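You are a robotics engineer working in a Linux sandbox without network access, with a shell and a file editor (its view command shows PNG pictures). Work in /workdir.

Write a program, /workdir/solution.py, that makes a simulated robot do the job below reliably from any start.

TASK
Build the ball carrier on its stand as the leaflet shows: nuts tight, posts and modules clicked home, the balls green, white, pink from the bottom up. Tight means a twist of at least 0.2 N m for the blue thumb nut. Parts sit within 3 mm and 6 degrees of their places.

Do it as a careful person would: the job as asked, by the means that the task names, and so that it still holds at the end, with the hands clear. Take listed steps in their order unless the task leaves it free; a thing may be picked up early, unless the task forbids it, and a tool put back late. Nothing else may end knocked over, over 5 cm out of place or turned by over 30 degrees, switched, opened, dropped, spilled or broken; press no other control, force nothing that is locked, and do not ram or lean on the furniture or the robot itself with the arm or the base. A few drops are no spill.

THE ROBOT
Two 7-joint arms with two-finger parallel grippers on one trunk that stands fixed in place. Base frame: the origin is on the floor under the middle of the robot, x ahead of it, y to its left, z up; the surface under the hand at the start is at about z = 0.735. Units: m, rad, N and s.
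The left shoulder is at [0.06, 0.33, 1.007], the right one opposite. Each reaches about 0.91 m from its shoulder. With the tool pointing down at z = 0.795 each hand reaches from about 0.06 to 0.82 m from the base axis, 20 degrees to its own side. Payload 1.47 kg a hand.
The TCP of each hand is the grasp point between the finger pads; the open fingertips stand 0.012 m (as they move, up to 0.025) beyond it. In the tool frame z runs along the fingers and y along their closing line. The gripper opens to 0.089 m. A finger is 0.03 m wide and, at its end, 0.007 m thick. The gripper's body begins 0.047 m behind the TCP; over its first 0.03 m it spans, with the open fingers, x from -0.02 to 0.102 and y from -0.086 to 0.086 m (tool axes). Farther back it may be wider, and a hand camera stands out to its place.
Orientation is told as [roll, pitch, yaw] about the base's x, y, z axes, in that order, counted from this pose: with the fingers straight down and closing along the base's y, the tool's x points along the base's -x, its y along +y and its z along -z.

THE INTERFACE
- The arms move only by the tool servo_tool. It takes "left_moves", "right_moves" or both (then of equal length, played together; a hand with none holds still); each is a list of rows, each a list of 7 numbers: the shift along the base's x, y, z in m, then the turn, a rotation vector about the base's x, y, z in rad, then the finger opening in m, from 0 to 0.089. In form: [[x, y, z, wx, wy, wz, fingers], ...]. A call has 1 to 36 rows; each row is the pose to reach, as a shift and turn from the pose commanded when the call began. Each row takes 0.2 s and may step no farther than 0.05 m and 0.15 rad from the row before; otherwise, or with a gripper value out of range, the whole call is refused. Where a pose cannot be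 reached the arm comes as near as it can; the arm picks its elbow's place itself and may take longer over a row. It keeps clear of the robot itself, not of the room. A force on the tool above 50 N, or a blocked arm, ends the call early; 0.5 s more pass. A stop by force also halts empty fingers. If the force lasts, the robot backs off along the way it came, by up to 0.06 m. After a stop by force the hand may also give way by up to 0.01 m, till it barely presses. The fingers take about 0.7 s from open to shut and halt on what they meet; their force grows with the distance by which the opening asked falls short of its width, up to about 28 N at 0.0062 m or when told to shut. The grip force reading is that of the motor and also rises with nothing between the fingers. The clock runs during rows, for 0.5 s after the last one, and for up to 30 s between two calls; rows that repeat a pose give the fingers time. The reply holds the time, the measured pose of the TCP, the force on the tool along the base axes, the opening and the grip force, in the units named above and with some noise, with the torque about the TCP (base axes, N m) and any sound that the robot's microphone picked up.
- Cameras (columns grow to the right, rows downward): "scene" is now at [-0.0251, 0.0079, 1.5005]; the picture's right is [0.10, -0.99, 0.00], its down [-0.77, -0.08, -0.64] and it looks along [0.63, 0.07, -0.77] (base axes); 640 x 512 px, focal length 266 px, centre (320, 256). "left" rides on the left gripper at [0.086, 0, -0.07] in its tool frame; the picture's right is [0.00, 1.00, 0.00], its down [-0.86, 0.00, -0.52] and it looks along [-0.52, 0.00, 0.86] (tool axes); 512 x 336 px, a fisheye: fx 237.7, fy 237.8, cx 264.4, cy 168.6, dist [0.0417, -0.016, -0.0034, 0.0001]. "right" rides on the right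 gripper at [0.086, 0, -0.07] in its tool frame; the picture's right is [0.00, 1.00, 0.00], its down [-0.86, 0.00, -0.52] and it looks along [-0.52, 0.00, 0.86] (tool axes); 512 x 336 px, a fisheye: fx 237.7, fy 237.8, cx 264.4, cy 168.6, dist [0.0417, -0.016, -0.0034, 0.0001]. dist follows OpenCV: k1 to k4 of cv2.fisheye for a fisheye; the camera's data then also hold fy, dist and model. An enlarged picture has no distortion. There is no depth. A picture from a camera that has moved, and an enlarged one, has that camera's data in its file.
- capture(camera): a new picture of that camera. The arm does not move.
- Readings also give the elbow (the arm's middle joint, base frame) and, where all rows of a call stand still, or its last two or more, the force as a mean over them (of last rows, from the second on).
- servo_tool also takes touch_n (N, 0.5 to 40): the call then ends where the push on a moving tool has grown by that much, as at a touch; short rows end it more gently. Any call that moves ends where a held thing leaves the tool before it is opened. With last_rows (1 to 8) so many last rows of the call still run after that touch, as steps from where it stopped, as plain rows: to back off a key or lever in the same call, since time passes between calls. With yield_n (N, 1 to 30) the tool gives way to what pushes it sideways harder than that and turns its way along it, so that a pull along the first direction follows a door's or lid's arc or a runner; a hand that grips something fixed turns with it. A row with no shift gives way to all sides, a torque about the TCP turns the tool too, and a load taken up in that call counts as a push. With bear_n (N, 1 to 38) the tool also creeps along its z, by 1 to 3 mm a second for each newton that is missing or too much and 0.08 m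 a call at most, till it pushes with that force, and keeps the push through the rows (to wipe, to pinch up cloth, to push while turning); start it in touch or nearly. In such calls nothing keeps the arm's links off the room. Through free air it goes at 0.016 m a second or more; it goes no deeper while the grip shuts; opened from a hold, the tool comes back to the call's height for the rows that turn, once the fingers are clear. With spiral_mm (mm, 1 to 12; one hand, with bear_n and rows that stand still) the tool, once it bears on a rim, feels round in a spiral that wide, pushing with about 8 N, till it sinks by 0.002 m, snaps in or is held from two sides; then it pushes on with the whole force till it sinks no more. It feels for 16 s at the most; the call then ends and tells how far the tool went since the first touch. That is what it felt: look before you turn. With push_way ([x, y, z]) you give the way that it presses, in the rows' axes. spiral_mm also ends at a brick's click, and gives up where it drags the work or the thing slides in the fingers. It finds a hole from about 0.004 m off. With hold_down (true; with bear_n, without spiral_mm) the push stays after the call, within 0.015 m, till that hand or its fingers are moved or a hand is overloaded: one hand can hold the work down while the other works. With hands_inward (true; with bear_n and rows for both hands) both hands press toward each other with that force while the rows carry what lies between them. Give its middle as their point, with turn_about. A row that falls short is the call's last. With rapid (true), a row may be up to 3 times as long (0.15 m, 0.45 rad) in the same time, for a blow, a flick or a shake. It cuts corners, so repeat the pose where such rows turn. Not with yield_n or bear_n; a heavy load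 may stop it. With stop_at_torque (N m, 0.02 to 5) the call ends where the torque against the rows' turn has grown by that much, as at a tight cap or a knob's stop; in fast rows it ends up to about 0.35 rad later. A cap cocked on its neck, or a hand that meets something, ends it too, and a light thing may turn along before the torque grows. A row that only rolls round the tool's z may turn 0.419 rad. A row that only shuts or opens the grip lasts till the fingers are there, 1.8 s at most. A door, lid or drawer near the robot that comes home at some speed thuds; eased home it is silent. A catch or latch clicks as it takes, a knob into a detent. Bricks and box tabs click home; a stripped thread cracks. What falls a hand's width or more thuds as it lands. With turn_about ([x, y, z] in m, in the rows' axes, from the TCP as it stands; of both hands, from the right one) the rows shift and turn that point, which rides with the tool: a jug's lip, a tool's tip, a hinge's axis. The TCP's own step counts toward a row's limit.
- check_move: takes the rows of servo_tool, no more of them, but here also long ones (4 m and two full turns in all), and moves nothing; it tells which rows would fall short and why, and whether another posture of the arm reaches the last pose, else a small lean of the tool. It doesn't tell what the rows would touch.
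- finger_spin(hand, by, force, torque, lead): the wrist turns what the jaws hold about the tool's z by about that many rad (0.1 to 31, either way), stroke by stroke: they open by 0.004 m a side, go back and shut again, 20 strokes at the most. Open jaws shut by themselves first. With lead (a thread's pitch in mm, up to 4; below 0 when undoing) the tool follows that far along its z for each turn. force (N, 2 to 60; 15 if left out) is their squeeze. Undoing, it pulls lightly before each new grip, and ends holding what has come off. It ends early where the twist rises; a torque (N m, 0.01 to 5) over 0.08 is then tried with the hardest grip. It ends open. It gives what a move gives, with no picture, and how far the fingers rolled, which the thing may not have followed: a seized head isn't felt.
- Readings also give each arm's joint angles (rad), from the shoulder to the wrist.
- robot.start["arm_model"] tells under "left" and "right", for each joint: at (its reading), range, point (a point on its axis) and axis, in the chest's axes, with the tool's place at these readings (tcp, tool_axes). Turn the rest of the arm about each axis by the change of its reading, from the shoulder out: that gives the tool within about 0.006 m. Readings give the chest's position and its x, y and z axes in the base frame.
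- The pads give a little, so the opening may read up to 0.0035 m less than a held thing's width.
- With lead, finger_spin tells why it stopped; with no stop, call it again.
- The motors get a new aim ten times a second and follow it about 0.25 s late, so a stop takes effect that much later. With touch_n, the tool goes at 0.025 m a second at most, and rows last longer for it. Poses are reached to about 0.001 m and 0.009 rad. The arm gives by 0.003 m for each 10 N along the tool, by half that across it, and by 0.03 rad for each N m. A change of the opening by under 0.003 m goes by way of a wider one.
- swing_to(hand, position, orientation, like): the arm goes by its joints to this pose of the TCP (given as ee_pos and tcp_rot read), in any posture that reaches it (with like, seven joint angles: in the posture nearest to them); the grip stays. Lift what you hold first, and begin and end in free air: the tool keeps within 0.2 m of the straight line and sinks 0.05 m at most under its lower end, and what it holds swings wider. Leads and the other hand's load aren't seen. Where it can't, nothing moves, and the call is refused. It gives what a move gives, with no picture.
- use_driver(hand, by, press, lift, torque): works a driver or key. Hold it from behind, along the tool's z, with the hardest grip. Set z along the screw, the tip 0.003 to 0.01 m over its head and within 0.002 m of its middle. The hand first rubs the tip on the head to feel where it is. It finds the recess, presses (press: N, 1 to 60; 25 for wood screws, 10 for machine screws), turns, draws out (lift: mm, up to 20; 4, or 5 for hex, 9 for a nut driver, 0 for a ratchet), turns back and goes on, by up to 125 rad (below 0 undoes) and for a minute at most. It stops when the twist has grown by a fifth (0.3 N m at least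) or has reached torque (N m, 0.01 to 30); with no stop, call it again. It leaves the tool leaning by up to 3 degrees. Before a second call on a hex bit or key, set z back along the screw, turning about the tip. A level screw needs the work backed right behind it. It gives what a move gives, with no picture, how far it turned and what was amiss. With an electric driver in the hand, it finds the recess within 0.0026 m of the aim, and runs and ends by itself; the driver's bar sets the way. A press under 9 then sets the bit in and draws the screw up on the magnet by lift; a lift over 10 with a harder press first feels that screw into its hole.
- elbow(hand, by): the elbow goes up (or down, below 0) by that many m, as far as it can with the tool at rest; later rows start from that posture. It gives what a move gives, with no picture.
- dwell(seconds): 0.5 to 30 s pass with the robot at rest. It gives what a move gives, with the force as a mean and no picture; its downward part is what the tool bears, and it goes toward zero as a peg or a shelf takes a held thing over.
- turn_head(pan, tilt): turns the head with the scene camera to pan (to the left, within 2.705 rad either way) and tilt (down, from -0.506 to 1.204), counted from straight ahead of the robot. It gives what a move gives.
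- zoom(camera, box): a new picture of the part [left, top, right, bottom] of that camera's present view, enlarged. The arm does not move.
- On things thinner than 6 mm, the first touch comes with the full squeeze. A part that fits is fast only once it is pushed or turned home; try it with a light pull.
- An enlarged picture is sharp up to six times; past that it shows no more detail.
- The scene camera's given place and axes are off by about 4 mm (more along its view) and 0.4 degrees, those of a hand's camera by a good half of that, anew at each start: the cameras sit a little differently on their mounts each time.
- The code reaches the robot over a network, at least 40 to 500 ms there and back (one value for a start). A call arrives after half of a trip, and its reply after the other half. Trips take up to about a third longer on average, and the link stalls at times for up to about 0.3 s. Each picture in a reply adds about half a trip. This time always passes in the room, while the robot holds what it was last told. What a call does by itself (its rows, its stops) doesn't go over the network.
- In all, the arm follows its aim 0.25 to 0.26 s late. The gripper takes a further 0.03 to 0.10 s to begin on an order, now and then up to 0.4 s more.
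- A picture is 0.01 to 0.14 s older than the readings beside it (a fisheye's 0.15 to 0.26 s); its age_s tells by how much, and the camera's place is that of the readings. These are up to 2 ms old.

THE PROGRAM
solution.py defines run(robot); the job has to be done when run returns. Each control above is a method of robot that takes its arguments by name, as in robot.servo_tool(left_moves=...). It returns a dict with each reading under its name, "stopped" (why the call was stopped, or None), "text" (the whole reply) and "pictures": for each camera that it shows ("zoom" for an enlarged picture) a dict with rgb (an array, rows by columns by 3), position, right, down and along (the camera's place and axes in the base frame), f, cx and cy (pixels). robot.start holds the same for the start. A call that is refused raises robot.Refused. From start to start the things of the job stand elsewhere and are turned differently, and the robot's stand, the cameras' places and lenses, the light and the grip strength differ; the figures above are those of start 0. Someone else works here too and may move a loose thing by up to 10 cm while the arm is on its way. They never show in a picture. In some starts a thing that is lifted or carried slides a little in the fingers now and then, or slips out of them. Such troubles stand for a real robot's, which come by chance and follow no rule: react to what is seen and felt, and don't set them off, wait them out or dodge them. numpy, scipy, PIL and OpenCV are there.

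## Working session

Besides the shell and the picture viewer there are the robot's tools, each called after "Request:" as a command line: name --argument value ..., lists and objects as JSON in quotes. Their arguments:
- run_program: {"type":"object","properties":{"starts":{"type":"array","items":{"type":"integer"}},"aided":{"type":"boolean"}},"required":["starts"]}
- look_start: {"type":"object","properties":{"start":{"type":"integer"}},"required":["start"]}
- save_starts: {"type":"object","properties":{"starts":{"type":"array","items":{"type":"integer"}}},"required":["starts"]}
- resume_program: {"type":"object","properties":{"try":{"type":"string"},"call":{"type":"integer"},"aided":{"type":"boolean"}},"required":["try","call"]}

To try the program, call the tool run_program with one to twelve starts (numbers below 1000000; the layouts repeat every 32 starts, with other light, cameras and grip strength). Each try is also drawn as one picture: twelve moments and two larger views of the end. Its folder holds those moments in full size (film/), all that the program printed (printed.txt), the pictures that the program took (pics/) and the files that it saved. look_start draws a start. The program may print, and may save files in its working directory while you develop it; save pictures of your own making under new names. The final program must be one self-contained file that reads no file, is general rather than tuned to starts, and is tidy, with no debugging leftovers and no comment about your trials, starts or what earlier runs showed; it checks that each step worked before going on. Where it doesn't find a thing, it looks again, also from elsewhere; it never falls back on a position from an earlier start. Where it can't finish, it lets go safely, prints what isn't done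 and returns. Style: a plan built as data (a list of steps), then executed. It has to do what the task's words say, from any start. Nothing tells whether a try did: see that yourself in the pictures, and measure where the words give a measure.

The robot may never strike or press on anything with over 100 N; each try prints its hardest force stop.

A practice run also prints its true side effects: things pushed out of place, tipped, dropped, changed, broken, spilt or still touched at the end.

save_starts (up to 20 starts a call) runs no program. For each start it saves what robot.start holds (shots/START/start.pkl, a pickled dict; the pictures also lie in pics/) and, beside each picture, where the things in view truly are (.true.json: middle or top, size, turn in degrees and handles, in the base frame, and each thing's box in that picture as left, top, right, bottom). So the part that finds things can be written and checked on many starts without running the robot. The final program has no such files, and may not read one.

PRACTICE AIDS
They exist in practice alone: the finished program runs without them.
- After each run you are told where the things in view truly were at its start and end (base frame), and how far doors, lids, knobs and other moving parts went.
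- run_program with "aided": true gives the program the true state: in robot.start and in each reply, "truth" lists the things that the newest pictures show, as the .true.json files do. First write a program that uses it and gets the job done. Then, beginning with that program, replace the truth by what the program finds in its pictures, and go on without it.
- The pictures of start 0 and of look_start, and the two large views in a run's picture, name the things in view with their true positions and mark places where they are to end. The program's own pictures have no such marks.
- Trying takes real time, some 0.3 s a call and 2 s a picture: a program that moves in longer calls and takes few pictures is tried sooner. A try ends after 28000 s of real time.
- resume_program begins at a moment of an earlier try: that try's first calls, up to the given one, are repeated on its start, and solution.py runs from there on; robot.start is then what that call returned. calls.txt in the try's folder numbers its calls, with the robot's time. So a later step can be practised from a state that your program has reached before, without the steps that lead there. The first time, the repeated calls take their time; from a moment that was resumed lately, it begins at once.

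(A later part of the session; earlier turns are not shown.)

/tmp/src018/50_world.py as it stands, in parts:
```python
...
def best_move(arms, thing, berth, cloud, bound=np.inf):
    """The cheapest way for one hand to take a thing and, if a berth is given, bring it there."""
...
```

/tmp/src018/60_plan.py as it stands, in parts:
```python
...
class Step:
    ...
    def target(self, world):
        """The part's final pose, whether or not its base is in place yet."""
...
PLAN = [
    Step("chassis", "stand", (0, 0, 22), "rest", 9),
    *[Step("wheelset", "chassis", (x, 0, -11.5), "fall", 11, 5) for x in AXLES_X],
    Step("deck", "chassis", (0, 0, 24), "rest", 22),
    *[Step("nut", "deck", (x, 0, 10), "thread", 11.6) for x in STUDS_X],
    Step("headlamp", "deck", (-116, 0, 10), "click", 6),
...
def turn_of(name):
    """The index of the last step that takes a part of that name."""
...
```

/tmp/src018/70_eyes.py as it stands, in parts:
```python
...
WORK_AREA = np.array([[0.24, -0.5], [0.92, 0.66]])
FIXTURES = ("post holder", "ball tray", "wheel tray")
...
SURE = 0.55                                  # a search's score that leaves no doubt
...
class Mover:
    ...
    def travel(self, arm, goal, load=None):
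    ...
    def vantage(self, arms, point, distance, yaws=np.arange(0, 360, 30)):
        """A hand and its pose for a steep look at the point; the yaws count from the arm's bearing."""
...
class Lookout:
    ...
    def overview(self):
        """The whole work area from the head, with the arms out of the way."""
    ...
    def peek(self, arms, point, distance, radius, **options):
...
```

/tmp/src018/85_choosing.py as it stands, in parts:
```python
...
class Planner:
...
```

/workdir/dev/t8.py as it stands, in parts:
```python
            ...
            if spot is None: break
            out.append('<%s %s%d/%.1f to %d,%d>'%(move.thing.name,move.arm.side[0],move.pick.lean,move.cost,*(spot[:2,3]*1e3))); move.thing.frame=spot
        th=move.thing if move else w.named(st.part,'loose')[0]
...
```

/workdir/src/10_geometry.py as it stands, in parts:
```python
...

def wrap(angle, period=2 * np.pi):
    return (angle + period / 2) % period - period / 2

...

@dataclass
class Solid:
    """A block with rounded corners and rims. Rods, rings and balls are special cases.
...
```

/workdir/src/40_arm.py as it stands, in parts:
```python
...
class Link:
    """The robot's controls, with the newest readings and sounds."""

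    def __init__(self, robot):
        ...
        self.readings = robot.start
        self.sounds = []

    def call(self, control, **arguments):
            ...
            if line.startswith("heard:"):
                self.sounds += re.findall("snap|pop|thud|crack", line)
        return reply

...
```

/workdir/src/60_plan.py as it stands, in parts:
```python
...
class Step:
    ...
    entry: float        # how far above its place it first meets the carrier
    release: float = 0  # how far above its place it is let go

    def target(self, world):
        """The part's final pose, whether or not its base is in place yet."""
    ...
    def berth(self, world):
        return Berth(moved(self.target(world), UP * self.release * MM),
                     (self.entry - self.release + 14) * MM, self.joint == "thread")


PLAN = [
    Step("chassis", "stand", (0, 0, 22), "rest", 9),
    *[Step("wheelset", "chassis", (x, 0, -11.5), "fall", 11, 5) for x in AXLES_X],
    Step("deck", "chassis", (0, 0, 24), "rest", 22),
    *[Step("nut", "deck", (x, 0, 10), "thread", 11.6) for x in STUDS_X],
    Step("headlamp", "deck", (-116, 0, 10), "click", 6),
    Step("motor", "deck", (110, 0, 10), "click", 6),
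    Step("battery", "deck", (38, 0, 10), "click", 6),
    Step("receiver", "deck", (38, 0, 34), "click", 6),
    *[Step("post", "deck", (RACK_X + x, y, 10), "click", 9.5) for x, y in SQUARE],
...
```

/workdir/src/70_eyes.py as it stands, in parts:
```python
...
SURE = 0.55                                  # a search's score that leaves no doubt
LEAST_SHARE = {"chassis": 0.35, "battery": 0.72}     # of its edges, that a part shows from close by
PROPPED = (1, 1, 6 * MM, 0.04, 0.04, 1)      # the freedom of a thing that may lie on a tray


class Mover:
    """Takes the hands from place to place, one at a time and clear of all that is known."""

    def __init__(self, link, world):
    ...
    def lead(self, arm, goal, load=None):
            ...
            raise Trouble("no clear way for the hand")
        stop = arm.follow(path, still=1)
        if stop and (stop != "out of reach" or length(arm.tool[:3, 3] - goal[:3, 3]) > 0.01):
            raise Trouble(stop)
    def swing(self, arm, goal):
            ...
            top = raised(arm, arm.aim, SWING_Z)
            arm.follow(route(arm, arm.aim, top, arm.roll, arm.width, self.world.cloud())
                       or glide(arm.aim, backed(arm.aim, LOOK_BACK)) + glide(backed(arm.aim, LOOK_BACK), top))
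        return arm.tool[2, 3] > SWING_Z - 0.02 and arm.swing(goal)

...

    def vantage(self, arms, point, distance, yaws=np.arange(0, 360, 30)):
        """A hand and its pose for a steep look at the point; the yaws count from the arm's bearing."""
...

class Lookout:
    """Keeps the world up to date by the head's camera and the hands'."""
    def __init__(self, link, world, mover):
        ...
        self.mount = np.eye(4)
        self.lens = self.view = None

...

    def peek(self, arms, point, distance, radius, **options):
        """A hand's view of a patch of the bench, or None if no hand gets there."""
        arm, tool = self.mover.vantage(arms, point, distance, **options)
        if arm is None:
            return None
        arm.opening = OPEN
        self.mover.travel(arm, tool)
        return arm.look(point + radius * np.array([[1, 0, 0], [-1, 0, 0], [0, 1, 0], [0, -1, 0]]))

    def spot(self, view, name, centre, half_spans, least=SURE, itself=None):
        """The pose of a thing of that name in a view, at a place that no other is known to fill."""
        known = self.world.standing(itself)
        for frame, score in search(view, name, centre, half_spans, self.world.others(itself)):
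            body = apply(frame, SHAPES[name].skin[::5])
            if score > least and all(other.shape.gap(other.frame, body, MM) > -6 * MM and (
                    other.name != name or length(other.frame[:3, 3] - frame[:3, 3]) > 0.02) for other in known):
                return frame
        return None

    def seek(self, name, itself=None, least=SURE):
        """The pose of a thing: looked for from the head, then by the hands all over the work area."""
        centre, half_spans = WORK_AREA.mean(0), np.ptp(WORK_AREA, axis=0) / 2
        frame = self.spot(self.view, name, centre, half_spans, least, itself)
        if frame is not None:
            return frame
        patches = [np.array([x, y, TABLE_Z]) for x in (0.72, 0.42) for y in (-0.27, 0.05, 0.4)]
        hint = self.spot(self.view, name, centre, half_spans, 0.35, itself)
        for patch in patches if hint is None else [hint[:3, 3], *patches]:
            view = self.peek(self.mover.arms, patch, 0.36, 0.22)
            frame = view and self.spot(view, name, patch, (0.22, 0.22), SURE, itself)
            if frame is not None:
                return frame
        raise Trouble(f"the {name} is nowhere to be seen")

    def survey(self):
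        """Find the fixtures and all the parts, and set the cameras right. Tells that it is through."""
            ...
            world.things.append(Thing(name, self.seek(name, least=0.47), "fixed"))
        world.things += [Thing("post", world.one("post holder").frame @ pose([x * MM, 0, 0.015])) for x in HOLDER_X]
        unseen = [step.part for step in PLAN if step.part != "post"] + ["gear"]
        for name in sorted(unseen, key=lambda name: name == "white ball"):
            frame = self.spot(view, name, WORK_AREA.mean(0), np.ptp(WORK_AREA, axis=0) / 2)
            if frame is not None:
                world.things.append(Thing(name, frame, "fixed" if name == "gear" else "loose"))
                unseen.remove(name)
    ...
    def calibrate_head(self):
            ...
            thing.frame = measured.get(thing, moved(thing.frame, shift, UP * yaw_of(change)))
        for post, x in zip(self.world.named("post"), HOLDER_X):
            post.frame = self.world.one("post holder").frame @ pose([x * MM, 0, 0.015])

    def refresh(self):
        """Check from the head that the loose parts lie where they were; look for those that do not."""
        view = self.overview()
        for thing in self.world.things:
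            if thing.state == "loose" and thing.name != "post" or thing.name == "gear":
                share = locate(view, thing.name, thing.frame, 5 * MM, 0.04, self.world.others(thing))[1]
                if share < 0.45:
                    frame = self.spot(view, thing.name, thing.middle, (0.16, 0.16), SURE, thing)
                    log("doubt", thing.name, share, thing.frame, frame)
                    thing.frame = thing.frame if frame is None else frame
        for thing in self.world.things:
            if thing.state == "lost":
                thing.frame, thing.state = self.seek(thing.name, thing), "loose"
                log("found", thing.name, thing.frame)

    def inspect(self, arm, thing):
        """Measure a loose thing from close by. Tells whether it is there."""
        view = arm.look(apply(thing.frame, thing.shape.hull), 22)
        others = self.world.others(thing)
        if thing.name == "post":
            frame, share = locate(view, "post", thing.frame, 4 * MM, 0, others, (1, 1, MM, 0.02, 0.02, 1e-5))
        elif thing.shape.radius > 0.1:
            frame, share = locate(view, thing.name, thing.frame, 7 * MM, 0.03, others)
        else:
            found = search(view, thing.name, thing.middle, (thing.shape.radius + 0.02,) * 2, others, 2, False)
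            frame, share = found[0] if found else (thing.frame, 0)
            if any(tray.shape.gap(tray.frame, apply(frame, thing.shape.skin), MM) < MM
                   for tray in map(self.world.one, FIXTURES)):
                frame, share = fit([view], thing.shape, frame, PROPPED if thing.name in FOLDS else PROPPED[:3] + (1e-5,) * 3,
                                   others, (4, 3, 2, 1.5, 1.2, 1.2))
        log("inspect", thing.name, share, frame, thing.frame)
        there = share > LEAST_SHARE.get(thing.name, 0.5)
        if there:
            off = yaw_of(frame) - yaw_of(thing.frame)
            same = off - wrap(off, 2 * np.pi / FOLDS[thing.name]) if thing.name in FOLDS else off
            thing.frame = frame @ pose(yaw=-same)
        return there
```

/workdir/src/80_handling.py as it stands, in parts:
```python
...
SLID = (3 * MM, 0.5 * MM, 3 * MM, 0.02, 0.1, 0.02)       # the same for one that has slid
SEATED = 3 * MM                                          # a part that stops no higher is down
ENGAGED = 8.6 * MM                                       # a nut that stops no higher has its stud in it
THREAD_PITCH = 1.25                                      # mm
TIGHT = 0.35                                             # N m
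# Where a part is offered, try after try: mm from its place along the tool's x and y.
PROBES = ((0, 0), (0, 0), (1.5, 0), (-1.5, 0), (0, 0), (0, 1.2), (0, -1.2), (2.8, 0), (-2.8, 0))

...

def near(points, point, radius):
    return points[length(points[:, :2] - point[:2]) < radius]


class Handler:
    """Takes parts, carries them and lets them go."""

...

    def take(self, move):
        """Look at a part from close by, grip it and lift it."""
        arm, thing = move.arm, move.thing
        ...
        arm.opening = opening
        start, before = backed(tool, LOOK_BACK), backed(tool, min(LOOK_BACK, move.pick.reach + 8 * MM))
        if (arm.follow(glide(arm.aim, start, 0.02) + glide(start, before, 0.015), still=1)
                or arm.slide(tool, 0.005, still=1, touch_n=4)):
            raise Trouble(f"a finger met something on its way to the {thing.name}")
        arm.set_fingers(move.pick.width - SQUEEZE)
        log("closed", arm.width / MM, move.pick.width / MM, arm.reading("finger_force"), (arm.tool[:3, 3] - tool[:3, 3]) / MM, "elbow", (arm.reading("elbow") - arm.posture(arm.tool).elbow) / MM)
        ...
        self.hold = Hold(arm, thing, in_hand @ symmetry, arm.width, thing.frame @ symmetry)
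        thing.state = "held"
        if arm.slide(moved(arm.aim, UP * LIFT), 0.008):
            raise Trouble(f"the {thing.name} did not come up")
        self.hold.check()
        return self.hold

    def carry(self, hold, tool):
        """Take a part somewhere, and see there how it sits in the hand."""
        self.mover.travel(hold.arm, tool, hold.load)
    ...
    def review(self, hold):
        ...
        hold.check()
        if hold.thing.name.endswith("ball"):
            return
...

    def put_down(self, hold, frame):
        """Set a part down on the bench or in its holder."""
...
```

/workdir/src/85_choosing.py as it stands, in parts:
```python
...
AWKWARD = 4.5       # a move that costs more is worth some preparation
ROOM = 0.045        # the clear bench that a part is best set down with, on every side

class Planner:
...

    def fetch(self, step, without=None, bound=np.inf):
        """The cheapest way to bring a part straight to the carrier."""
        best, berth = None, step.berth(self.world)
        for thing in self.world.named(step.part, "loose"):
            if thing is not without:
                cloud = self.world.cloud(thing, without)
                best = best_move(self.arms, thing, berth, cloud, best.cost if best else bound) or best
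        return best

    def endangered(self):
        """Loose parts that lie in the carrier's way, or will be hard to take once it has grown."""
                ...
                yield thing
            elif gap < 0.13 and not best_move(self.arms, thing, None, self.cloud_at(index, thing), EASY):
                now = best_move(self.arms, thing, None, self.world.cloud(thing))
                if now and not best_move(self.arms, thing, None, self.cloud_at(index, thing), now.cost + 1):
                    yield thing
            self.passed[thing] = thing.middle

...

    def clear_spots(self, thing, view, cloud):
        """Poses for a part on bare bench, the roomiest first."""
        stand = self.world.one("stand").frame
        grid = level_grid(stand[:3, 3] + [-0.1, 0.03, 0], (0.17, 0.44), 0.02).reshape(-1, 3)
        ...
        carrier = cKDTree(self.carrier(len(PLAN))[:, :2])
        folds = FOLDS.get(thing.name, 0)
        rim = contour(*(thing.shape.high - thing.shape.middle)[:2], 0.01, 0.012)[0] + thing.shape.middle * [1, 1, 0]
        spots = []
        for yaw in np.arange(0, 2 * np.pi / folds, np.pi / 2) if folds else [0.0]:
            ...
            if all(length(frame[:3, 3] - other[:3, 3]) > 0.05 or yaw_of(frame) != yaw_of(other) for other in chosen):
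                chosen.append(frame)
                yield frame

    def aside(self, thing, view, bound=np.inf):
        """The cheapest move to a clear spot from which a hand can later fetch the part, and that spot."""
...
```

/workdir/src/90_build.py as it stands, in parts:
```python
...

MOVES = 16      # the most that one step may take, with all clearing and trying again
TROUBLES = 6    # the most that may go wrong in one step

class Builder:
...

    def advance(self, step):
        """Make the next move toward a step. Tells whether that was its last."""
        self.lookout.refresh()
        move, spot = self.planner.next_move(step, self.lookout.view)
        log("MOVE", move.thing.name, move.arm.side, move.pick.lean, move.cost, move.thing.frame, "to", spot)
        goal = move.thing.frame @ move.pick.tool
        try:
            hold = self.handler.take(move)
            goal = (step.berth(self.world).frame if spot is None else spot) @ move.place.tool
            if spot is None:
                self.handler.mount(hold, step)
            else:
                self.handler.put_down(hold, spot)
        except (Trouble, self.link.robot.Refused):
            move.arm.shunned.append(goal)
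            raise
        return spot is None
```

```bash
cd /workdir && cat > /tmp/e.py <<'E'
exec(open('/workdir/dev/ed.py').read())
edit('70_eyes.py',
("""LEAST_SHARE = {"chassis": 0.35, "battery": 0.72}     # of its edges, that a part shows from close by
PROPPED = (1, 1, 6 * MM, 0.04, 0.04, 1)      # the freedom of a thing that may lie on a tray
""","""PROPPED = (1, 1, 6 * MM, 0.04, 0.04, 1)      # the freedom of a thing that may lie on a tray
MEASURED = (2 * MM, 2 * MM, 0.3 * MM, 0.01, 0.01, 0.03)     # the same for one whose pose is known well
CARRYING_STEP = 0.016                        # of a row, with a part in the hand
# The share of its edges that a part shows from close by if it stands upright.
LEAST_SHARE = {"chassis": 0.35, "nut": 0.6, "headlamp": 0.68, "motor": 0.55, "battery": 0.72, "receiver": 0.65}
"""))
between('70_eyes.py','        stop = arm.follow(path, still=1)','        if stop and','''        stop = arm.follow(resampled([arm.aim] + path, CARRYING_STEP if load else 0.035), still=1)
''')
edit('70_eyes.py',("""            arm.follow(route(arm, arm.aim, top, arm.roll, arm.width, self.world.cloud())
                       or glide(arm.aim, backed(arm.aim, LOOK_BACK)) + glide(backed(arm.aim, LOOK_BACK), top))
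""","""            path = route(arm, arm.aim, top, arm.roll, arm.width, self.world.cloud())
            arm.follow(resampled([arm.aim] + (path or [backed(arm.aim, LOOK_BACK), top]), 0.035))
"""))
edit('40_arm.py',("""@dataclass
class Posture:""","""def resampled(poses, step, angle=0.13):
    \"\"\"Evenly spaced poses along a chain of them, whose first is left out.\"\"\"
    shifts = np.diff([each[:3, 3] for each in poses], axis=0)
    twists = np.array([turn_between(start, end) for start, end in zip(poses, poses[1:])])
    marks = np.cumsum([0, *np.maximum(length(shifts) / step, length(twists) / angle) + 1e-9])
    places = np.interp(np.linspace(0, marks[-1], int(marks[-1]) + 2)[1:-1], marks, range(len(poses)))
    return [moved(poses[int(k)], shifts[int(k)] * (k % 1), twists[int(k)] * (k % 1)) for k in places] + [poses[-1]]


@dataclass
class Posture:"""))
between('70_eyes.py','    def vantage(','class Lookout','''    def vantage(self, arms, point, distance, yaws=np.arange(0, 360, 30), unlike=None):
        """A hand and its pose for a look at the point; the yaws count from the arm's bearing.

        The look is steep; or, given earlier views, slanting, open and from another side than they.
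        """
        ray, cloud = np.array([-0.375, 0, 0.927]), around(self.world.cloud(), point)
        options = []
        for farther, lean, yaw, arm in product((1, 1.3), (0, 20, -20, 40, -40), yaws, arms):
            axes = tool_axes(arm.bearing(point) + np.radians(yaw)) @ turn([0, np.radians(lean), 0])
            tool = pose(point - axes @ (CAMERA[:3, 3] + farther * distance * ray), rotation=axes)
            options.append(((lean / 25) ** 2 + 10 * (farther - 1) + strain(arm, [tool]) + 0.3 * arm.parked, arm, tool))
        eyes = np.array([apply(tool, CAMERA[:3, 3]) for _, _, tool in options])
        sights = unit(eyes - point)
        costs = np.array([cost for cost, _, _ in options]) + 10 * np.abs((1 if unlike is None else 0.9) - sights[:, 2])
        if unlike is not None:
            costs += 6 * sum((shape.struck(frame, point + 0.015 * sights, sights) >= 0 for shape, frame in self.world.others()), 0)
            costs += sum(8 * np.maximum(0, 1 - length(sights - unit(view.eye - point)) / 0.7) for view in unlike)
        for index in np.argsort(costs):
            _, arm, tool = options[index]
            if costs[index] < np.inf and clearance(arm, tool, OPEN, cloud) > MARGIN and tool[2, 3] > CRUISE_Z + 0.02:
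                return arm, tool
        return None, None


''')
edit('70_eyes.py',("self.lens = self.view = None","self.lens = self.view = self.before = None"))
between('70_eyes.py','    def peek(','    def survey(','''    def peek(self, arms, point, distance, radius, **options):
        """A hand's view of a patch of the bench, or None if no hand gets there."""
        arm, tool = self.mover.vantage(arms, point, distance, **options)
        if arm is None:
            return None
        arm.opening = OPEN
        self.mover.travel(arm, tool)
        return arm.look(point + radius * np.array([[1, 0, 0], [-1, 0, 0], [0, 1, 0], [0, -1, 0]]))

    def spots(self, view, name, centre, half_spans, least=SURE, itself=None, rests=(UPRIGHT,)):
        """Poses of a thing of that name in a view, at places that no other is known to fill."""
        found = search(view, name, centre, half_spans, self.world.others(itself), rests=rests)
        return [frame for frame, score in found if score > least and self.world.vacant(name, frame, itself)]

    def sweep(self, first):
        """Views by the hands of patches all over the work area, from one point outward."""
        patches = [np.array([x, y, TABLE_Z]) for x in (0.72, 0.42) for y in (-0.27, 0.05, 0.4)]
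        for patch in sorted([first * [1, 1, 0] + UP * TABLE_Z, *patches], key=lambda patch: length(patch - first)):
            view = self.peek(self.mover.arms, patch, 0.34, 0.22)
            if view:
                yield view, patch

    def seek(self, name, least=SURE):
        """The pose of a thing that stands upright: looked for from the head, then by the hands."""
        centre, half_spans = WORK_AREA.mean(0), np.ptp(WORK_AREA, axis=0) / 2
        for frame in self.spots(self.view, name, centre, half_spans, least):
            return frame
        hints = self.spots(self.view, name, centre, half_spans, 0.35) + [pose([*centre, TABLE_Z])]
        for view, patch in self.sweep(hints[0][:3, 3]):
            for frame in self.spots(view, name, patch, (0.22, 0.22)):
                return frame
        raise Trouble(f"the {name} is nowhere to be seen")

''')
edit('70_eyes.py',
("""        world.things += [Thing("post", world.one("post holder").frame @ pose([x * MM, 0, 0.015])) for x in HOLDER_X]
""","""        world.things += [Thing("post", frame) for frame in world.sockets()]
"""),
("""            frame = self.spot(view, name, WORK_AREA.mean(0), np.ptp(WORK_AREA, axis=0) / 2)
            if frame is not None:
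""","""            for frame in self.spots(view, name, WORK_AREA.mean(0), np.ptp(WORK_AREA, axis=0) / 2)[:1]:
"""),
("""        for post, x in zip(self.world.named("post"), HOLDER_X):
            post.frame = self.world.one("post holder").frame @ pose([x * MM, 0, 0.015])
""","""        for post, frame in zip(self.world.named("post"), self.world.sockets()):
            post.frame = frame
"""))
between('70_eyes.py','    def refresh(',None,'''    def refresh(self):
        """Check from the head that the loose parts lie where they were; look for those that are lost."""
        view = self.overview()
        for thing in self.world.things:
            if thing.state == "loose" and thing.name != "post" and not thing.astray or thing.name == "gear":
                if locate(view, thing.name, thing.frame, 5 * MM, 0.04, self.world.others(thing))[1] < 0.45:
                    for frame in self.spots(view, thing.name, thing.middle, (0.16, 0.16), SURE, thing)[:1]:
                        if length(apply(frame, thing.shape.middle) - thing.middle) > 0.012:
                            log("moved", thing.name, thing.frame, frame)
                            thing.frame, thing.examined = frame, False
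        for thing in self.world.things:
            if thing.state == "lost":
                self.find(thing)
        self.before = view

    def find(self, thing):
        """Look for a part that has fallen or was moved, till it has been measured from close by."""
        tried = []
        for point in self.leads(thing):
            if all(length(point - other) > 0.035 for other in tried):
                tried.append(point)
                frame = self.examine(thing, point)
                if frame is not None and length(apply(frame, thing.shape.middle) - point) > 0.035:
                    frame = self.examine(thing, apply(frame, thing.shape.middle), frame)
                if frame is not None:
                    thing.frame, thing.state, thing.examined = frame, "loose", True
                    log("found", thing.name, thing.frame, thing.astray)
                    return
        raise Trouble(f"the {thing.name} is nowhere to be seen")

    def leads(self, thing):
        """Points near which a lost part may lie, the likeliest first."""
        cloud, last = self.world.cloud(), thing.middle
        for ray in changes(self.view, self.before or self.view, thing.shape, WORK_AREA):
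            for height in (0.015, 0.07, 0.15, 0.24):
                point = self.view.eye + ray * (TABLE_Z + height - self.view.eye[2]) / ray[2]
                if height < 0.02 or length(cloud - point).min() < 0.03:
                    yield point
        below = near(cloud[cloud[:, 2] < last[2]], last, 0.02)
        yield np.array([*last[:2], below[:, 2].max(initial=TABLE_Z) + 0.015])
        for view, patch in self.sweep(last):
            for frame in self.spots(view, thing.name, patch, (0.22, 0.22), 0.4, thing, RESTS.get(thing.name, [UPRIGHT])[:4])[:2]:
                yield apply(frame, thing.shape.middle)

    def examine(self, thing, point, guess=None):
        """The pose of a part that lies near a point in any way, from three sides; or None."""
        name, shape, views = thing.name, thing.shape, []
        span = shape.radius + 0.05
        for _ in range(3):
            view = self.peek(self.mover.arms, point, 0.16 + 0.7 * shape.radius, span, unlike=views)
            views += [view] if view else []
        cloud = self.world.cloud(thing)

        def possible(frame):
            height = lowest(shape, frame)
            return (height > -4 * MM and min(height, shape.gap(frame, cloud, 0.01)) < 7 * MM
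                    and self.world.vacant(name, frame, thing))

        guesses = [thing.frame if guess is None else guess] + sketches(views, name, point, span)
        frame, share = reconstruct(views, name, guesses, self.world.others(thing), possible)
        log("examine", name, point / MM, len(views), share, frame, keep(views, name, point, self.world))
        if share < min(0.52, LEAST_SHARE.get(name, 1) + 0.08) or len(views) < 2:
            return None
        frame = straightened(name, frame)
        for rest in RESTS.get(name, [UPRIGHT]) if lowest(shape, frame) < 3 * MM else ():
            lying = resting(name, rest)
            error = np.cross(frame[:3, :3] @ lying[2, :3], UP)
            if frame[2, :3] @ lying[2, :3] > 0 and length(error) < min(0.1, 4 * MM / shape.radius):
                frame = turned(frame, shape.middle, error)
                frame = fit(views, shape, moved(frame, -UP * lowest(shape, frame)), LYING, self.world.others(thing))[0]
        return frame

    def inspect(self, arm, thing):
        """Measure a loose thing from close by. Tells whether it is there."""
        view = arm.look(apply(thing.frame, thing.shape.hull), 22)
        others = self.world.others(thing)
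        if thing.examined:
            frame, share = locate(view, thing.name, thing.frame, 4 * MM, 0, others, MEASURED)
        elif thing.name == "post":
            frame, share = locate(view, "post", thing.frame, 4 * MM, 0, others, (1, 1, MM, 0.02, 0.02, 1e-5))
        elif thing.shape.radius > 0.1:
            frame, share = locate(view, thing.name, thing.frame, 7 * MM, 0.03, others)
        else:
            found = search(view, thing.name, thing.middle, (thing.shape.radius + 0.02,) * 2, others, 2, False)
            frame, share = found[0] if found else (thing.frame, 0)
            if any(tray.shape.gap(tray.frame, apply(frame, thing.shape.skin), MM) < MM
                   for tray in map(self.world.one, FIXTURES)):
                frame, share = fit([view], thing.shape, frame, PROPPED if thing.name in FOLDS else PROPPED[:3] + (1e-5,) * 3,
                                   others, (4, 3, 2, 1.5, 1.2, 1.2))
        log("inspect", thing.name, share, frame, thing.frame)
        there = share > (0.33 if thing.examined else LEAST_SHARE.get(thing.name, 0.5))
        if there:
            off = yaw_of(frame) - yaw_of(thing.frame)
            same = off - wrap(off, 2 * np.pi / FOLDS[thing.name]) if thing.name in FOLDS else off
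            thing.frame = frame if thing.examined else frame @ pose(yaw=-same)
        return there

    def confirm(self, arm, thing, step):
        """Whether a part that a hand has just left is seen at its place on the carrier."""
        shape, place, others = thing.shape, thing.frame, self.world.others(thing)
        view = arm.look(near(thing.skin, place[:3, 3], 0.085), 22)
        if thing.name in BALLS:
            cap = thing.skin[length(thing.skin - thing.middle - 0.026 * unit(UP + unit(view.eye - thing.middle))) < 0.014]
            colour = np.full(len(cap), shape.solids[0].colour)
            log("verify", view.sample(colour, cap).mean(), place, place)
            if view.sample(colour, cap).mean() > 0.4:
                return True
        else:
            frame, share = fit([view], shape, place, MEASURED, others, (4, 3, 2, 1.2, 1.2))
            log("verify", share, frame, place)
            if share > 0.48 and step.fits(frame, place):
                return True
        frame = self.examine(thing, thing.middle)
        return frame is not None and step.fits(frame, place)
''')
s=open('/workdir/src/35_search.py').read()+'''

def changes(view, before, shape, area):
    """Rays from the eye to where a view shows a shape's colours and an earlier one did not."""
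    grid = level_grid(np.array([*area.mean(0), TABLE_Z]), np.ptp(area, axis=0) / 2 + 0.05, 3 * MM)
    change = np.log(view.rgb / before.rgb)
    view.fields["new", 0] = np.clip((np.abs(change - np.median(change, (0, 1))).max(-1) - 0.07) / 0.1, 0, 1)
    colours = {str(colour) for colour in shape.solid_colours if colour and not colour.startswith("not ")}
    sampled = {colour: view.sample(np.full(len(grid), colour), grid) for colour in [*colours, "new"]}
    fresh = sampled.pop("new") * np.max([*sampled.values()], 0) * view.shows(grid)
    fresh = cv2.GaussianBlur(fresh, (0, 0), shape.radius / (8 * MM))
    cells = np.argwhere((fresh >= cv2.dilate(fresh, np.ones((21, 21)))) & (fresh > max(0.02, 0.3 * fresh.max())))
    return [grid[cell] - view.eye for cell in sorted(map(tuple, cells), key=lambda cell: -fresh[cell])[:2]]
'''
open('/workdir/src/35_search.py','w').write(s)
edit('80_handling.py',("""def near(points, point, radius):
    return points[length(points[:, :2] - point[:2]) < radius]


""",""))
edit('10_geometry.py',("""def wrap(angle""","""def near(points, point, radius):
    \"\"\"The points that lie within a radius of the vertical through another.\"\"\"
    return points[length(points[:, :2] - point[:2]) < radius]


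def wrap(angle"""))

edit('60_plan.py',
("""    release: float = 0  # how far above its place it is let go
""","""    release: float = 0  # how far above its place it is let go
    push: float = 2     # N, with which it may feel for its way in
"""),
("""self.joint == "thread")
""","""self.joint == "thread")

    def fits(self, frame, place, above=3.5):
        \"\"\"Whether the part, seen at that pose, is at its place or no more than so far above it.\"\"\"
        middle, folds = SHAPES[self.part].middle, FOLDS.get(self.part)
        off = (apply(frame, middle) - apply(place, middle)) / MM
        if self.part in BALLS:
            return length(off) < 13
        frame = straightened(self.part, frame)
        askew = abs(wrap(yaw_of(frame) - yaw_of(place), 2 * np.pi / folds)) if folds else 0
        return length(off[:2]) < 4 and -4 < off[2] < above and max(askew, tilt_of(frame)) < 0.12
"""),
("""(0, 0, 22), "rest", 9)""","""(0, 0, 22), "rest", 9, push=10)"""),
("""(0, 0, 24), "rest", 22)""","""(0, 0, 24), "rest", 22, push=10)"""),
(""""thread", 11.6)""",""""thread", 11.6, push=5)"""),
("""(38, 0, 10), "click", 6)""","""(38, 0, 10), "click", 6, push=5)"""),
("""(38, 0, 34), "click", 6)""","""(38, 0, 34), "click", 6, push=5)"""))

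edit('80_handling.py',
("""TIGHT = 0.35                                             # N m
""","""TIGHT = 0.35                                             # N m, the twist that is asked for
TIGHT_ENOUGH = 0.24                                      # N m, where the fingers can give no more
"""),
("""PROBES = ((0, 0), (0, 0), (1.5, 0), (-1.5, 0), (0, 0), (0, 1.2), (0, -1.2), (2.8, 0), (-2.8, 0))""",
"""PROBES = ((0, 0), (0, 0), (1.2, 0), (-1.2, 0), (0, 0), (0, 1), (0, -1), (0, 0), (2.4, 0), (-2.4, 0), (1, 1), (-1, -1))"""),
("""    def take(self, move):
        \"\"\"Look at a part from close by, grip it and lift it.\"\"\"""","""    def grip(self, move):
        \"\"\"Look at a part from close by and close the jaws on it.\"\"\""""),
("""        start, before = backed(tool, LOOK_BACK), backed(tool, min(LOOK_BACK, move.pick.reach + 8 * MM))
        if (arm.follow(glide(arm.aim, start, 0.02) + glide(start, before, 0.015), still=1)
                or arm.slide(tool, 0.005, still=1, touch_n=4)):
            raise Trouble(f"a finger met something on its way to the {thing.name}")
""","""        between = apply(inverse(tool), thing.skin)
        reach = tip_reach(opening) - between[np.abs(between[:, 0]) < 0.02, 2].min()
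        start, before = backed(tool, LOOK_BACK), backed(tool, min(LOOK_BACK, reach + 8 * MM))
        if (arm.follow(glide(arm.aim, start, 0.02) + glide(start, before, 0.015), still=1)
                or arm.slide(tool, 0.005, still=1, touch_n=4)) and length(arm.tool[:3, 3] - tool[:3, 3]) > 2.5 * MM:
            raise Trouble(f"a finger met something on its way to the {thing.name}")
"""),
("""        thing.state = "held"
        if arm.slide(moved(arm.aim, UP * LIFT), 0.008):
            raise Trouble(f"the {thing.name} did not come up")
        self.hold.check()
        return self.hold
""","""        thing.state = "held"
        return self.hold

    def lift(self, hold):
        if hold.arm.slide(moved(hold.arm.aim, UP * LIFT), 0.008):
            raise Trouble(f"the {hold.thing.name} did not come up")
        hold.check()
"""),
("""hold.thing.name.endswith("ball")""","""hold.thing.name in BALLS"""))
between('80_handling.py','    def put_down(',None,'''    def feel(self, hold, push):
        """Rub a part round in a small spiral on what it has met, till it sinks in."""
        hold.arm.follow([hold.arm.aim] * 6, bear_n=push, push_way=[0, 0, -1], spiral_mm=3)
        log("pressed", hold.frame, hold.arm.reading("contact_force"))
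        hold.check()

    def put_down(self, hold, frame):
        """Set a part down on the bench or in its holder."""
        thing = hold.thing
        plugged = thing.name == "post" and tilt_of(frame) < 0.1
        for probe in PROBES if plugged else PROBES[:1]:
            self.lift_off(hold, frame, 0.02)
            self.carry(hold, hold.tool_for(moved(frame, UP * LIFT)))
            self.offer(hold, frame, 13 * MM, probe)
            if self.lower(hold, frame, -4 * MM) > 2 * SEATED and plugged:
                self.feel(hold, 2)
                self.lower(hold, frame, -4 * MM)
            if hold.height(frame) < 2 * SEATED:
                break
        unsure = thing.astray and not plugged or hold.height(frame) > 2 * SEATED
        thing.examined = False
        self.let_go(hold, frame, "lost" if unsure else "loose")

    def stations(self, hold, berth):
        """Poses from which a hand that holds a part may measure the base round its berth."""
        arm, cloud = hold.arm, around(self.world.cloud(), berth.frame[:3, 3])
        hover = hold.tool_for(moved(berth.frame, UP * berth.hover))
        long = hold.thing.shape.radius > 0.1
        shifts = [(0, -0.075), (0, 0.075)] if long else [(-0.04, 0), (-0.02, -0.045), (-0.02, 0.045)]

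        def cost(tool):
            return strain(arm, [tool]) + crowding(clearance(arm, tool, arm.width, cloud, hold.load) - 0.012)

        beside = [min((moved(hover, hover[:3, :2] @ shift * [1, 1, 0] + UP * rise) for rise in (0, 0.015, 0.03)), key=cost)
                  for shift in shifts]
        beside = sorted(beside, key=lambda tool: round(cost(tool), 0))
        beside = beside[:1] + [tool for tool in beside[1:] if cost(tool) < 20]
        return beside if long else [hover] + [tool for tool in beside if cost(tool) < 20]

    def sight(self, hold, base, berth):
        """Carry a part to its berth, and measure the base from there with the same hand."""
        views, best = [], (0, base.frame)
        for tool in self.stations(hold, berth):
            self.carry(hold, tool)
            view = hold.arm.look(near(base.skin, berth.frame[:3, 3], 0.085), 12)
            view.jaws.append((hold.thing.shape, hold.frame))
            views.append(view)
            others = self.world.others(base)
            frame, share = fit(views, base.shape, base.frame, STEADY, others, (4, 3, 2, 1.2, 1.2))
            if share < 0.68:
                shifted = fit(views, base.shape, locate(view, base.name, base.frame, 0.018, 0.08, others)[0], LYING, others)
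                frame, share = shifted if shifted[1] > share + 0.12 else (frame, share)
            log("sight", base.name, share, frame, base.frame)
            best = max(best, (share + 0.06 * len(views), frame), key=lambda one: one[0])
            if best[0] > 0.66:
                break
        if best[0] < 0.55:
            raise Trouble(f"the {base.name} could not be measured")
        change = best[1] @ inverse(base.frame)
        for thing in self.world.things:
            if thing is base or thing.state == base.state == "built":
                thing.frame = squared(change @ thing.frame)
        if len(views) > 1:
            self.carry(hold, hold.tool_for(moved(change @ berth.frame, UP * berth.hover)))

    def mount(self, hold, step):
        """Bring a held part to its place on the carrier and join it there."""
        arm, entry = hold.arm, step.entry * MM
        for attempt, probe in enumerate(PROBES):
            self.sight(hold, self.world.one(step.base), step.berth(self.world))
            place = step.target(self.world)
            if step.joint == "thread" and tilt_of(POINTING_DOWN @ hold.pose[:3, :3]) > 0.06:
                raise Trouble(f"the {step.part} sits askew in the hand")
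            self.offer(hold, place, entry + 4 * MM, probe)
            if getattr(self, step.joint)(hold, step, place, attempt):
                return
            sagged = hold.height(place) - entry
            if 1.5 * MM < sagged < 8 * MM:
                hold.pose = inverse(arm.tool) @ moved(hold.frame, -UP * sagged)
            self.lift_off(hold, place, entry + 14 * MM)
        raise Trouble(f"the {step.part} did not go home")

    def leave(self, hold, step):
        """Let go of a part that is joined, and see that it stays at its place."""
        log("seated", hold.frame, step.target(self.world))
        self.let_go(hold, step.target(self.world), "built")
        if not self.lookout.confirm(hold.arm, hold.thing, step):
            hold.thing.state = "lost"
            raise Trouble(f"the {step.part} is not at its place")

    def rest(self, hold, step, place, attempt):
        """Lower a part till it lies on the one below, feeling its way onto the pegs."""
        if self.lower(hold, place, -3 * MM) > SEATED:
            self.feel(hold, step.push)
        return hold.height(place) < 1.5 * SEATED

    def fall(self, hold, step, place, attempt):
        """Lower a part as far as the hand can go with it."""
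        goal = step.release * MM
        limit = (step.entry - 1) * MM if step.part == "wheelset" else goal + SEATED
        if self.lower(hold, place, goal) > limit and attempt % 2 and step.part != "wheelset":
            self.feel(hold, step.push)
            self.lower(hold, place, min(goal, hold.height(place)))
        return hold.height(place) < limit

    def click(self, hold, step, place, attempt):
        """Push a part down, each time harder, till it is heard to snap."""
        clicks, entered = self.link.clicks, (step.entry - 2) * MM
        if self.lower(hold, place, -4 * MM) > entered and self.link.clicks <= clicks and attempt % 2:
            self.feel(hold, step.push)
        for force in (7, 12):
            if self.link.clicks <= clicks and hold.height(place) < entered:
                self.lower(hold, place, -(2 + 0.6 * force) * MM, force)
        return self.link.clicks > clicks

    def thread(self, hold, step, place, attempt):
        """Set a nut on its stud and spin it down."""
        if self.lower(hold, place, 0) > ENGAGED:
            self.feel(hold, step.push)
            self.lift_off(hold, hold.frame, 2 * MM)
            if self.lower(hold, place, 0) > ENGAGED:
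                return False
        self.review(hold)
        if hold.height(place) > ENGAGED + MM or tilt_of(hold.frame) > 0.08:
            return False
        self.tighten(hold, place)
        return True

    def tighten(self, hold, place):
        """Spin a nut that has its stud in it till it is tight."""
        arm = hold.arm
        for _ in range(8):
            text = self.link.call("finger_spin", hand=arm.side, by=13, force=15, torque=TIGHT, lead=THREAD_PITCH)["text"]
            arm.aim, arm.opening = arm.tool, arm.width
            log("spun", hold.height(place) / MM, hold.frame, arm.reading("contact_force"), arm.width / MM)
            stalled = [float(torque) for torque in re.findall(r"at about (\\d+\\.\\d+) N m", text)]
            if "rose to the torque" in text or max(stalled, default=0) >= TIGHT_ENOUGH:
                if hold.height(place) < 1.5 * SEATED:
                    return
                break
            if arm.width < hold.width:
                break
            centre = [*place[:2, 3], arm.aim[2, 3] + max(0, -hold.height(place))]
            arm.slide(pose(centre, rotation=tool_axes(yaw_and_lean(arm.aim)[0])), still=1)
        self.let_go(hold, hold.frame, "lost")
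        raise Trouble("the nut did not come tight")

    def recover(self):
        """After a trouble: put back what is held, and get the hands clear."""
        hold = self.hold
        if hold and hold.gripped:
            self.lift_off(hold, hold.frame, LIFT)
            self.put_down(hold, hold.origin)
        elif hold:
            hold.thing.frame, hold.thing.state, self.hold = hold.frame, "lost", None
        for arm in self.mover.arms:
            if not arm.parked:
                arm.set_fingers(max(arm.opening, arm.width + LET_GO))
                arm.slide(raised(arm, backed(arm.aim, 0.04), 0), 0.012)
''')
edit('80_handling.py',("SEATED = 3 * MM ","STEADY = (3 * MM, 3 * MM, 1e-5, 1e-5, 1e-5, 0.01)        # how far off the carrier may be, base axes\nSEATED = 3 * MM "))
edit('40_arm.py',("""        self.sounds = []
""","""        self.clicks = 0         # snaps heard, less the pops of joints that came apart again
"""),("""                self.sounds += re.findall("snap|pop|thud|crack", line)
""","""                self.clicks += line.count("snap") - line.count("pop")
"""),("with the newest readings and sounds.","with the newest readings and a count of the clicks."))

between('85_choosing.py','    def fetch(','    def endangered','''    def fetch(self, step, without=None, bound=np.inf):
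        """The cheapest way to bring a part straight to the carrier; the nearer part if two are alike."""
        best, berth = None, step.berth(self.world)
        for thing in sorted(self.world.named(step.part, "loose"), key=lambda thing: length(thing.middle - berth.frame[:3, 3])):
            if thing is not without:
                picker = Picker(self.arms, thing, self.world.cloud(thing, without))
                best = picker.best(berth, best.cost - 0.5 if best else bound) or best
        return best

''')
edit('85_choosing.py',
("""            elif gap < 0.13 and not best_move(self.arms, thing, None, self.cloud_at(index, thing), EASY):
                now = best_move(self.arms, thing, None, self.world.cloud(thing))
                if now and not best_move(self.arms, thing, None, self.cloud_at(index, thing), now.cost + 1):
                    yield thing
""","""            elif gap < 0.13 and not (later := Picker(self.arms, thing, self.cloud_at(index, thing))).best(bound=EASY):
                now = Picker(self.arms, thing, self.world.cloud(thing)).best()
                if now and not later.best(bound=now.cost + 1):
                    yield thing
"""),
("""    def clear_spots(self, thing, view, cloud):
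        \"\"\"Poses for a part on bare bench, the roomiest first.\"\"\"
""","""    def clear_spots(self, thing, view, cloud, rest):
        \"\"\"Poses for a part that rests in that way on bare bench, the roomiest first.\"\"\"
"""),
("""        folds = FOLDS.get(thing.name, 0)
        rim = contour(*(thing.shape.high - thing.shape.middle)[:2], 0.01, 0.012)[0] + thing.shape.middle * [1, 1, 0]
""","""        lying = resting(thing.name, rest)
        folds = folds_of(thing.name, lying)
        rim = contour(*apply(lying, thing.shape.hull).max(0)[:2], 0.01, 0.012)[0]
"""),
("""                chosen.append(frame)
                yield frame
""","""                chosen.append(frame)
                yield frame @ lying
"""))
between('85_choosing.py','    def aside(',None,'''    def aside(self, thing, view, bound=np.inf, rest=UPRIGHT):
        """The cheapest move to a clear spot from which a hand can later fetch the part, and that spot."""
        index = turn_of(thing.name)
        later, berth = self.cloud_at(index, thing), PLAN[index].berth(self.world) if rest == UPRIGHT else None
        picker = Picker(self.arms, thing, self.world.cloud(thing))
        easiest = picker.best(bound=min(bound, 40))
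        if not easiest:
            return None, None
        least = easiest.cost + RIGHTING * (tilt_of(thing.frame) > 0.5)
        if thing.name == "post":
            spots = [frame for frame in self.world.sockets() if self.world.vacant("post", frame, thing)]
        else:
            spots = islice(self.clear_spots(thing, view, picker.cloud, rest), 40)
        best = None, None
        for count, frame in enumerate(spots):
            move = picker.best(Berth(frame), min(bound, 2 * least + AWKWARD))
            onward = move and Picker(self.arms, replace(thing, frame=frame), later).best(berth, min(bound - move.cost, 3 * AWKWARD))
            if onward:
                best, bound = (move, frame), move.cost + onward.cost
            if best[0] and bound < least + 0.5 + 0.3 * count:
                break
        return best

    def rescue(self, thing, step, view):
        """The move that takes a fallen part back toward upright, and the spot where it ends."""
        if thing.name == step.part and (tilt_of(thing.frame) < 0.3 or thing.name == "post"):
            picker = Picker(self.arms, thing, self.world.cloud(thing))
            direct = picker.best(step.berth(self.world), AWKWARD)
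            if direct:
                return direct, None
        halfway = [rest for rest in RESTS.get(thing.name, ()) if np.abs(rest).max() == 90 and tilt_of(thing.frame) > 2]
        for rest in [UPRIGHT] + halfway:
            move, spot = self.aside(thing, view, rest=rest)
            if move:
                return move, spot
        return None, None

    def next_move(self, step, view):
        """The next move toward a step, with the spot on the bench where it ends, if it ends on one."""
        for thing in self.world.things:
            if thing.state == "loose" and thing.astray:
                move, spot = self.rescue(thing, step, view)
                if move:
                    return move, spot
        for thing in self.endangered():
            move, spot = self.aside(thing, view)
            if move:
                return move, spot
        direct = self.fetch(step)
        cost = direct.cost if direct else np.inf
        if cost > AWKWARD and not (direct and step.part == "post"):
            for thing in self.hindrances(step, cost):
                move, spot = self.aside(thing, view, 3 * AWKWARD if direct else np.inf)
                if move:
                    return move, spot
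            for thing in self.world.named(step.part, "loose") if step.part != "post" else ():
                move, spot = self.aside(thing, view, cost - 2)
                if move:
                    return move, spot
        if direct is None:
            raise Trouble(f"no hand can bring the {step.part}")
        return direct, None
''')
edit('85_choosing.py',("ROOM = 0.045 ","RIGHTING = 20       # what it adds to a move's cost to turn a part up\nROOM = 0.045 "))
edit('90_build.py',("MOVES = 16 ","MOVES = 24 "),("TROUBLES = 6 ","TROUBLES = 9 "))
between('90_build.py','    def advance(',None,'''    def advance(self, step):
        """Make the next move toward a step. Tells whether that was its last."""
        world, handler = self.world, self.handler
        self.lookout.refresh()
        place = step.target(world)
        for thing in world.named(step.part, "loose"):
            if step.joint == "thread" and step.fits(thing.frame, place, ENGAGED / MM):
                return self.retighten(thing, step)
            if step.fits(thing.frame, place):
                thing.frame, thing.state = place, "built"
                return True
        move, spot = self.planner.next_move(step, self.lookout.view)
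        log("MOVE", move.thing.name, move.arm.side, round(np.degrees(np.arcsin((move.thing.frame @ move.pick.tool)[2, 0]))), move.cost, move.thing.frame, "to", spot, move.pick.kind)
        goal = move.thing.frame @ move.pick.tool
        try:
            hold = handler.grip(move)
            handler.lift(hold)
            goal = (step.berth(world).frame if spot is None else spot) @ move.place.tool
            if spot is None:
                handler.mount(hold, step)
                handler.leave(hold, step)
            else:
                handler.put_down(hold, spot)
        except (Trouble, self.link.robot.Refused):
            if move.thing.state != "lost" and not (handler.hold and not handler.hold.gripped):
                move.arm.shunned.append(goal)
            raise
        return spot is None

    def retighten(self, nut, step):
        """Spin down a nut that sits on its stud already. Tells that it is through."""
        nut.frame = pose(nut.frame[:3, 3])
        move = Picker(self.mover.arms, nut, self.world.cloud(nut)).best(Berth(nut.frame, spun=True))
        if move is None:
            raise Trouble("no hand can turn the nut")
        hold = self.handler.grip(move)
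        self.handler.tighten(hold, step.target(self.world))
        self.handler.leave(hold, step)
        return True
''')
E
python /tmp/e.py && cat >> dev/devlog.py <<'E'
def keep(views,name,point,world):
    _L['k']=_L.get('k',0)+1
    pickle.dump(dict(name=name,point=point,world=[(t.name,t.frame,t.state) for t in world.things],views=[dict(picture=v.picture,mount=inverse(v.given)@v.frame,bench=v.bench,tool=v.jaws[0][1]) for v in views]),open('exam%03d.pkl'%_L['k'],'wb'))
    return 'exam%03d'%_L['k']
E
sed -i 's/move.pick.lean/round(np.degrees(np.arcsin((move.thing.frame@move.pick.tool)[2,0])))/g' dev/t8.py && (timeout 550 python dev/t8.py 0,1,2,3,4,5,6,7 > /tmp/o1 2>&1 & timeout 550 python dev/t8.py 8,9,11,13,14,15,17,18 > /tmp/o2 2>&1; wait); cat /tmp/o1 /tmp/o2 | cut -c1-420
```

```text
0 <deck l0/0.0 to 411,575> <purple frame l0/0.0 to 451,75> <white ball r0/0.0 to 411,-265> <nut l0/0.1 to 511,-145> post:r20/4.4 green :r10/2.0 pink b:r0/1.6 39s
1 <wheelset l0/0.0 to 410,-62> wheels:l19/6.4 headla:l-10/3.7 post:r-20/3.6 post:l20/5.6 <green ball r0/0.0 to 490,-43> white :l10/1.8 pink b:l30/3.6 35s
2 <wheelset l0/0.0 to 374,279> <nut l-10/8.3 to 374,59> <receiver l0/0.0 to 414,99> <headlamp r0/0.0 to 458,-100> post:r10/1.8 38s
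3 <wheelset l0/0.0 to 328,-267> <teal frame l0/0.2 to 428,413> <battery r0/0.0 to 328,193> 32s
4 <wheelset l0/0.0 to 439,250> deck:r42/17.1 motor:r10/4.1 receiver:NONE post:l10/1.6 post:l-20/4.0 post:r20/4.8 <white ball r30/5.2 to 479,-70> pink ball:NONE 39s
5 <deck l0/0.3 to 376,-176> <pink ball l0/0.1 to 316,304> 29s
8 <wheelset l0/0.0 to 382,220> <deck l0/0.0 to 342,640> <purple frame l0/0.7 to 402,-20> <nut l0/0.0 to 382,79> 35s
9 <deck l0/0.3 to 367,549> <teal frame l0/0.0 to 447,-191> <nut r0/0.0 to 467,-90> post:r10/1.9 white :r0/1.6 35s
11 <battery l0/0.0 to 427,-117> <receiver r0/0.2 to 427,-317> post:r10/2.4 green :r0/1.6 white :r0/1.6 pink b:r0/1.6 29s
13 <purple frame l0/0.2 to 391,122> <pink ball l0/0.0 to 351,-198> <receiver l0/0.4 to 391,41> nut:r0/1.7 <headlamp r-10/0.8 to 475,-78> green :r0/2.2 white :r0/1.7 35s
14 <purple frame l0/0.2 to 329,44> <nut l0/0.0 to 349,-196> motor:l0/2.4 green :r0/1.6 26s
15 <wheelset l0/0.0 to 457,-172> <battery l0/0.3 to 477,128> wheels:l0/1.8 <nut l20/3.1 to 517,28> receiv:r-10/3.4 post:r20/5.0 post:l-30/13.3 [post 38s] post:r-20/3.8 post:r20/6.4 NOROUTE <green ball r0/0.0 to 497,-51> <white ball r0/0.0 to 497,-51> <pink ball r30/3.5 to 497,-51> 98s
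17 <wheelset l0/0.0 to 385,38> <white ball l0/0.0 to 425,218> post:r10/2.6 green :r0/1.6 30s
18 motor:l0/2.0 25s
```

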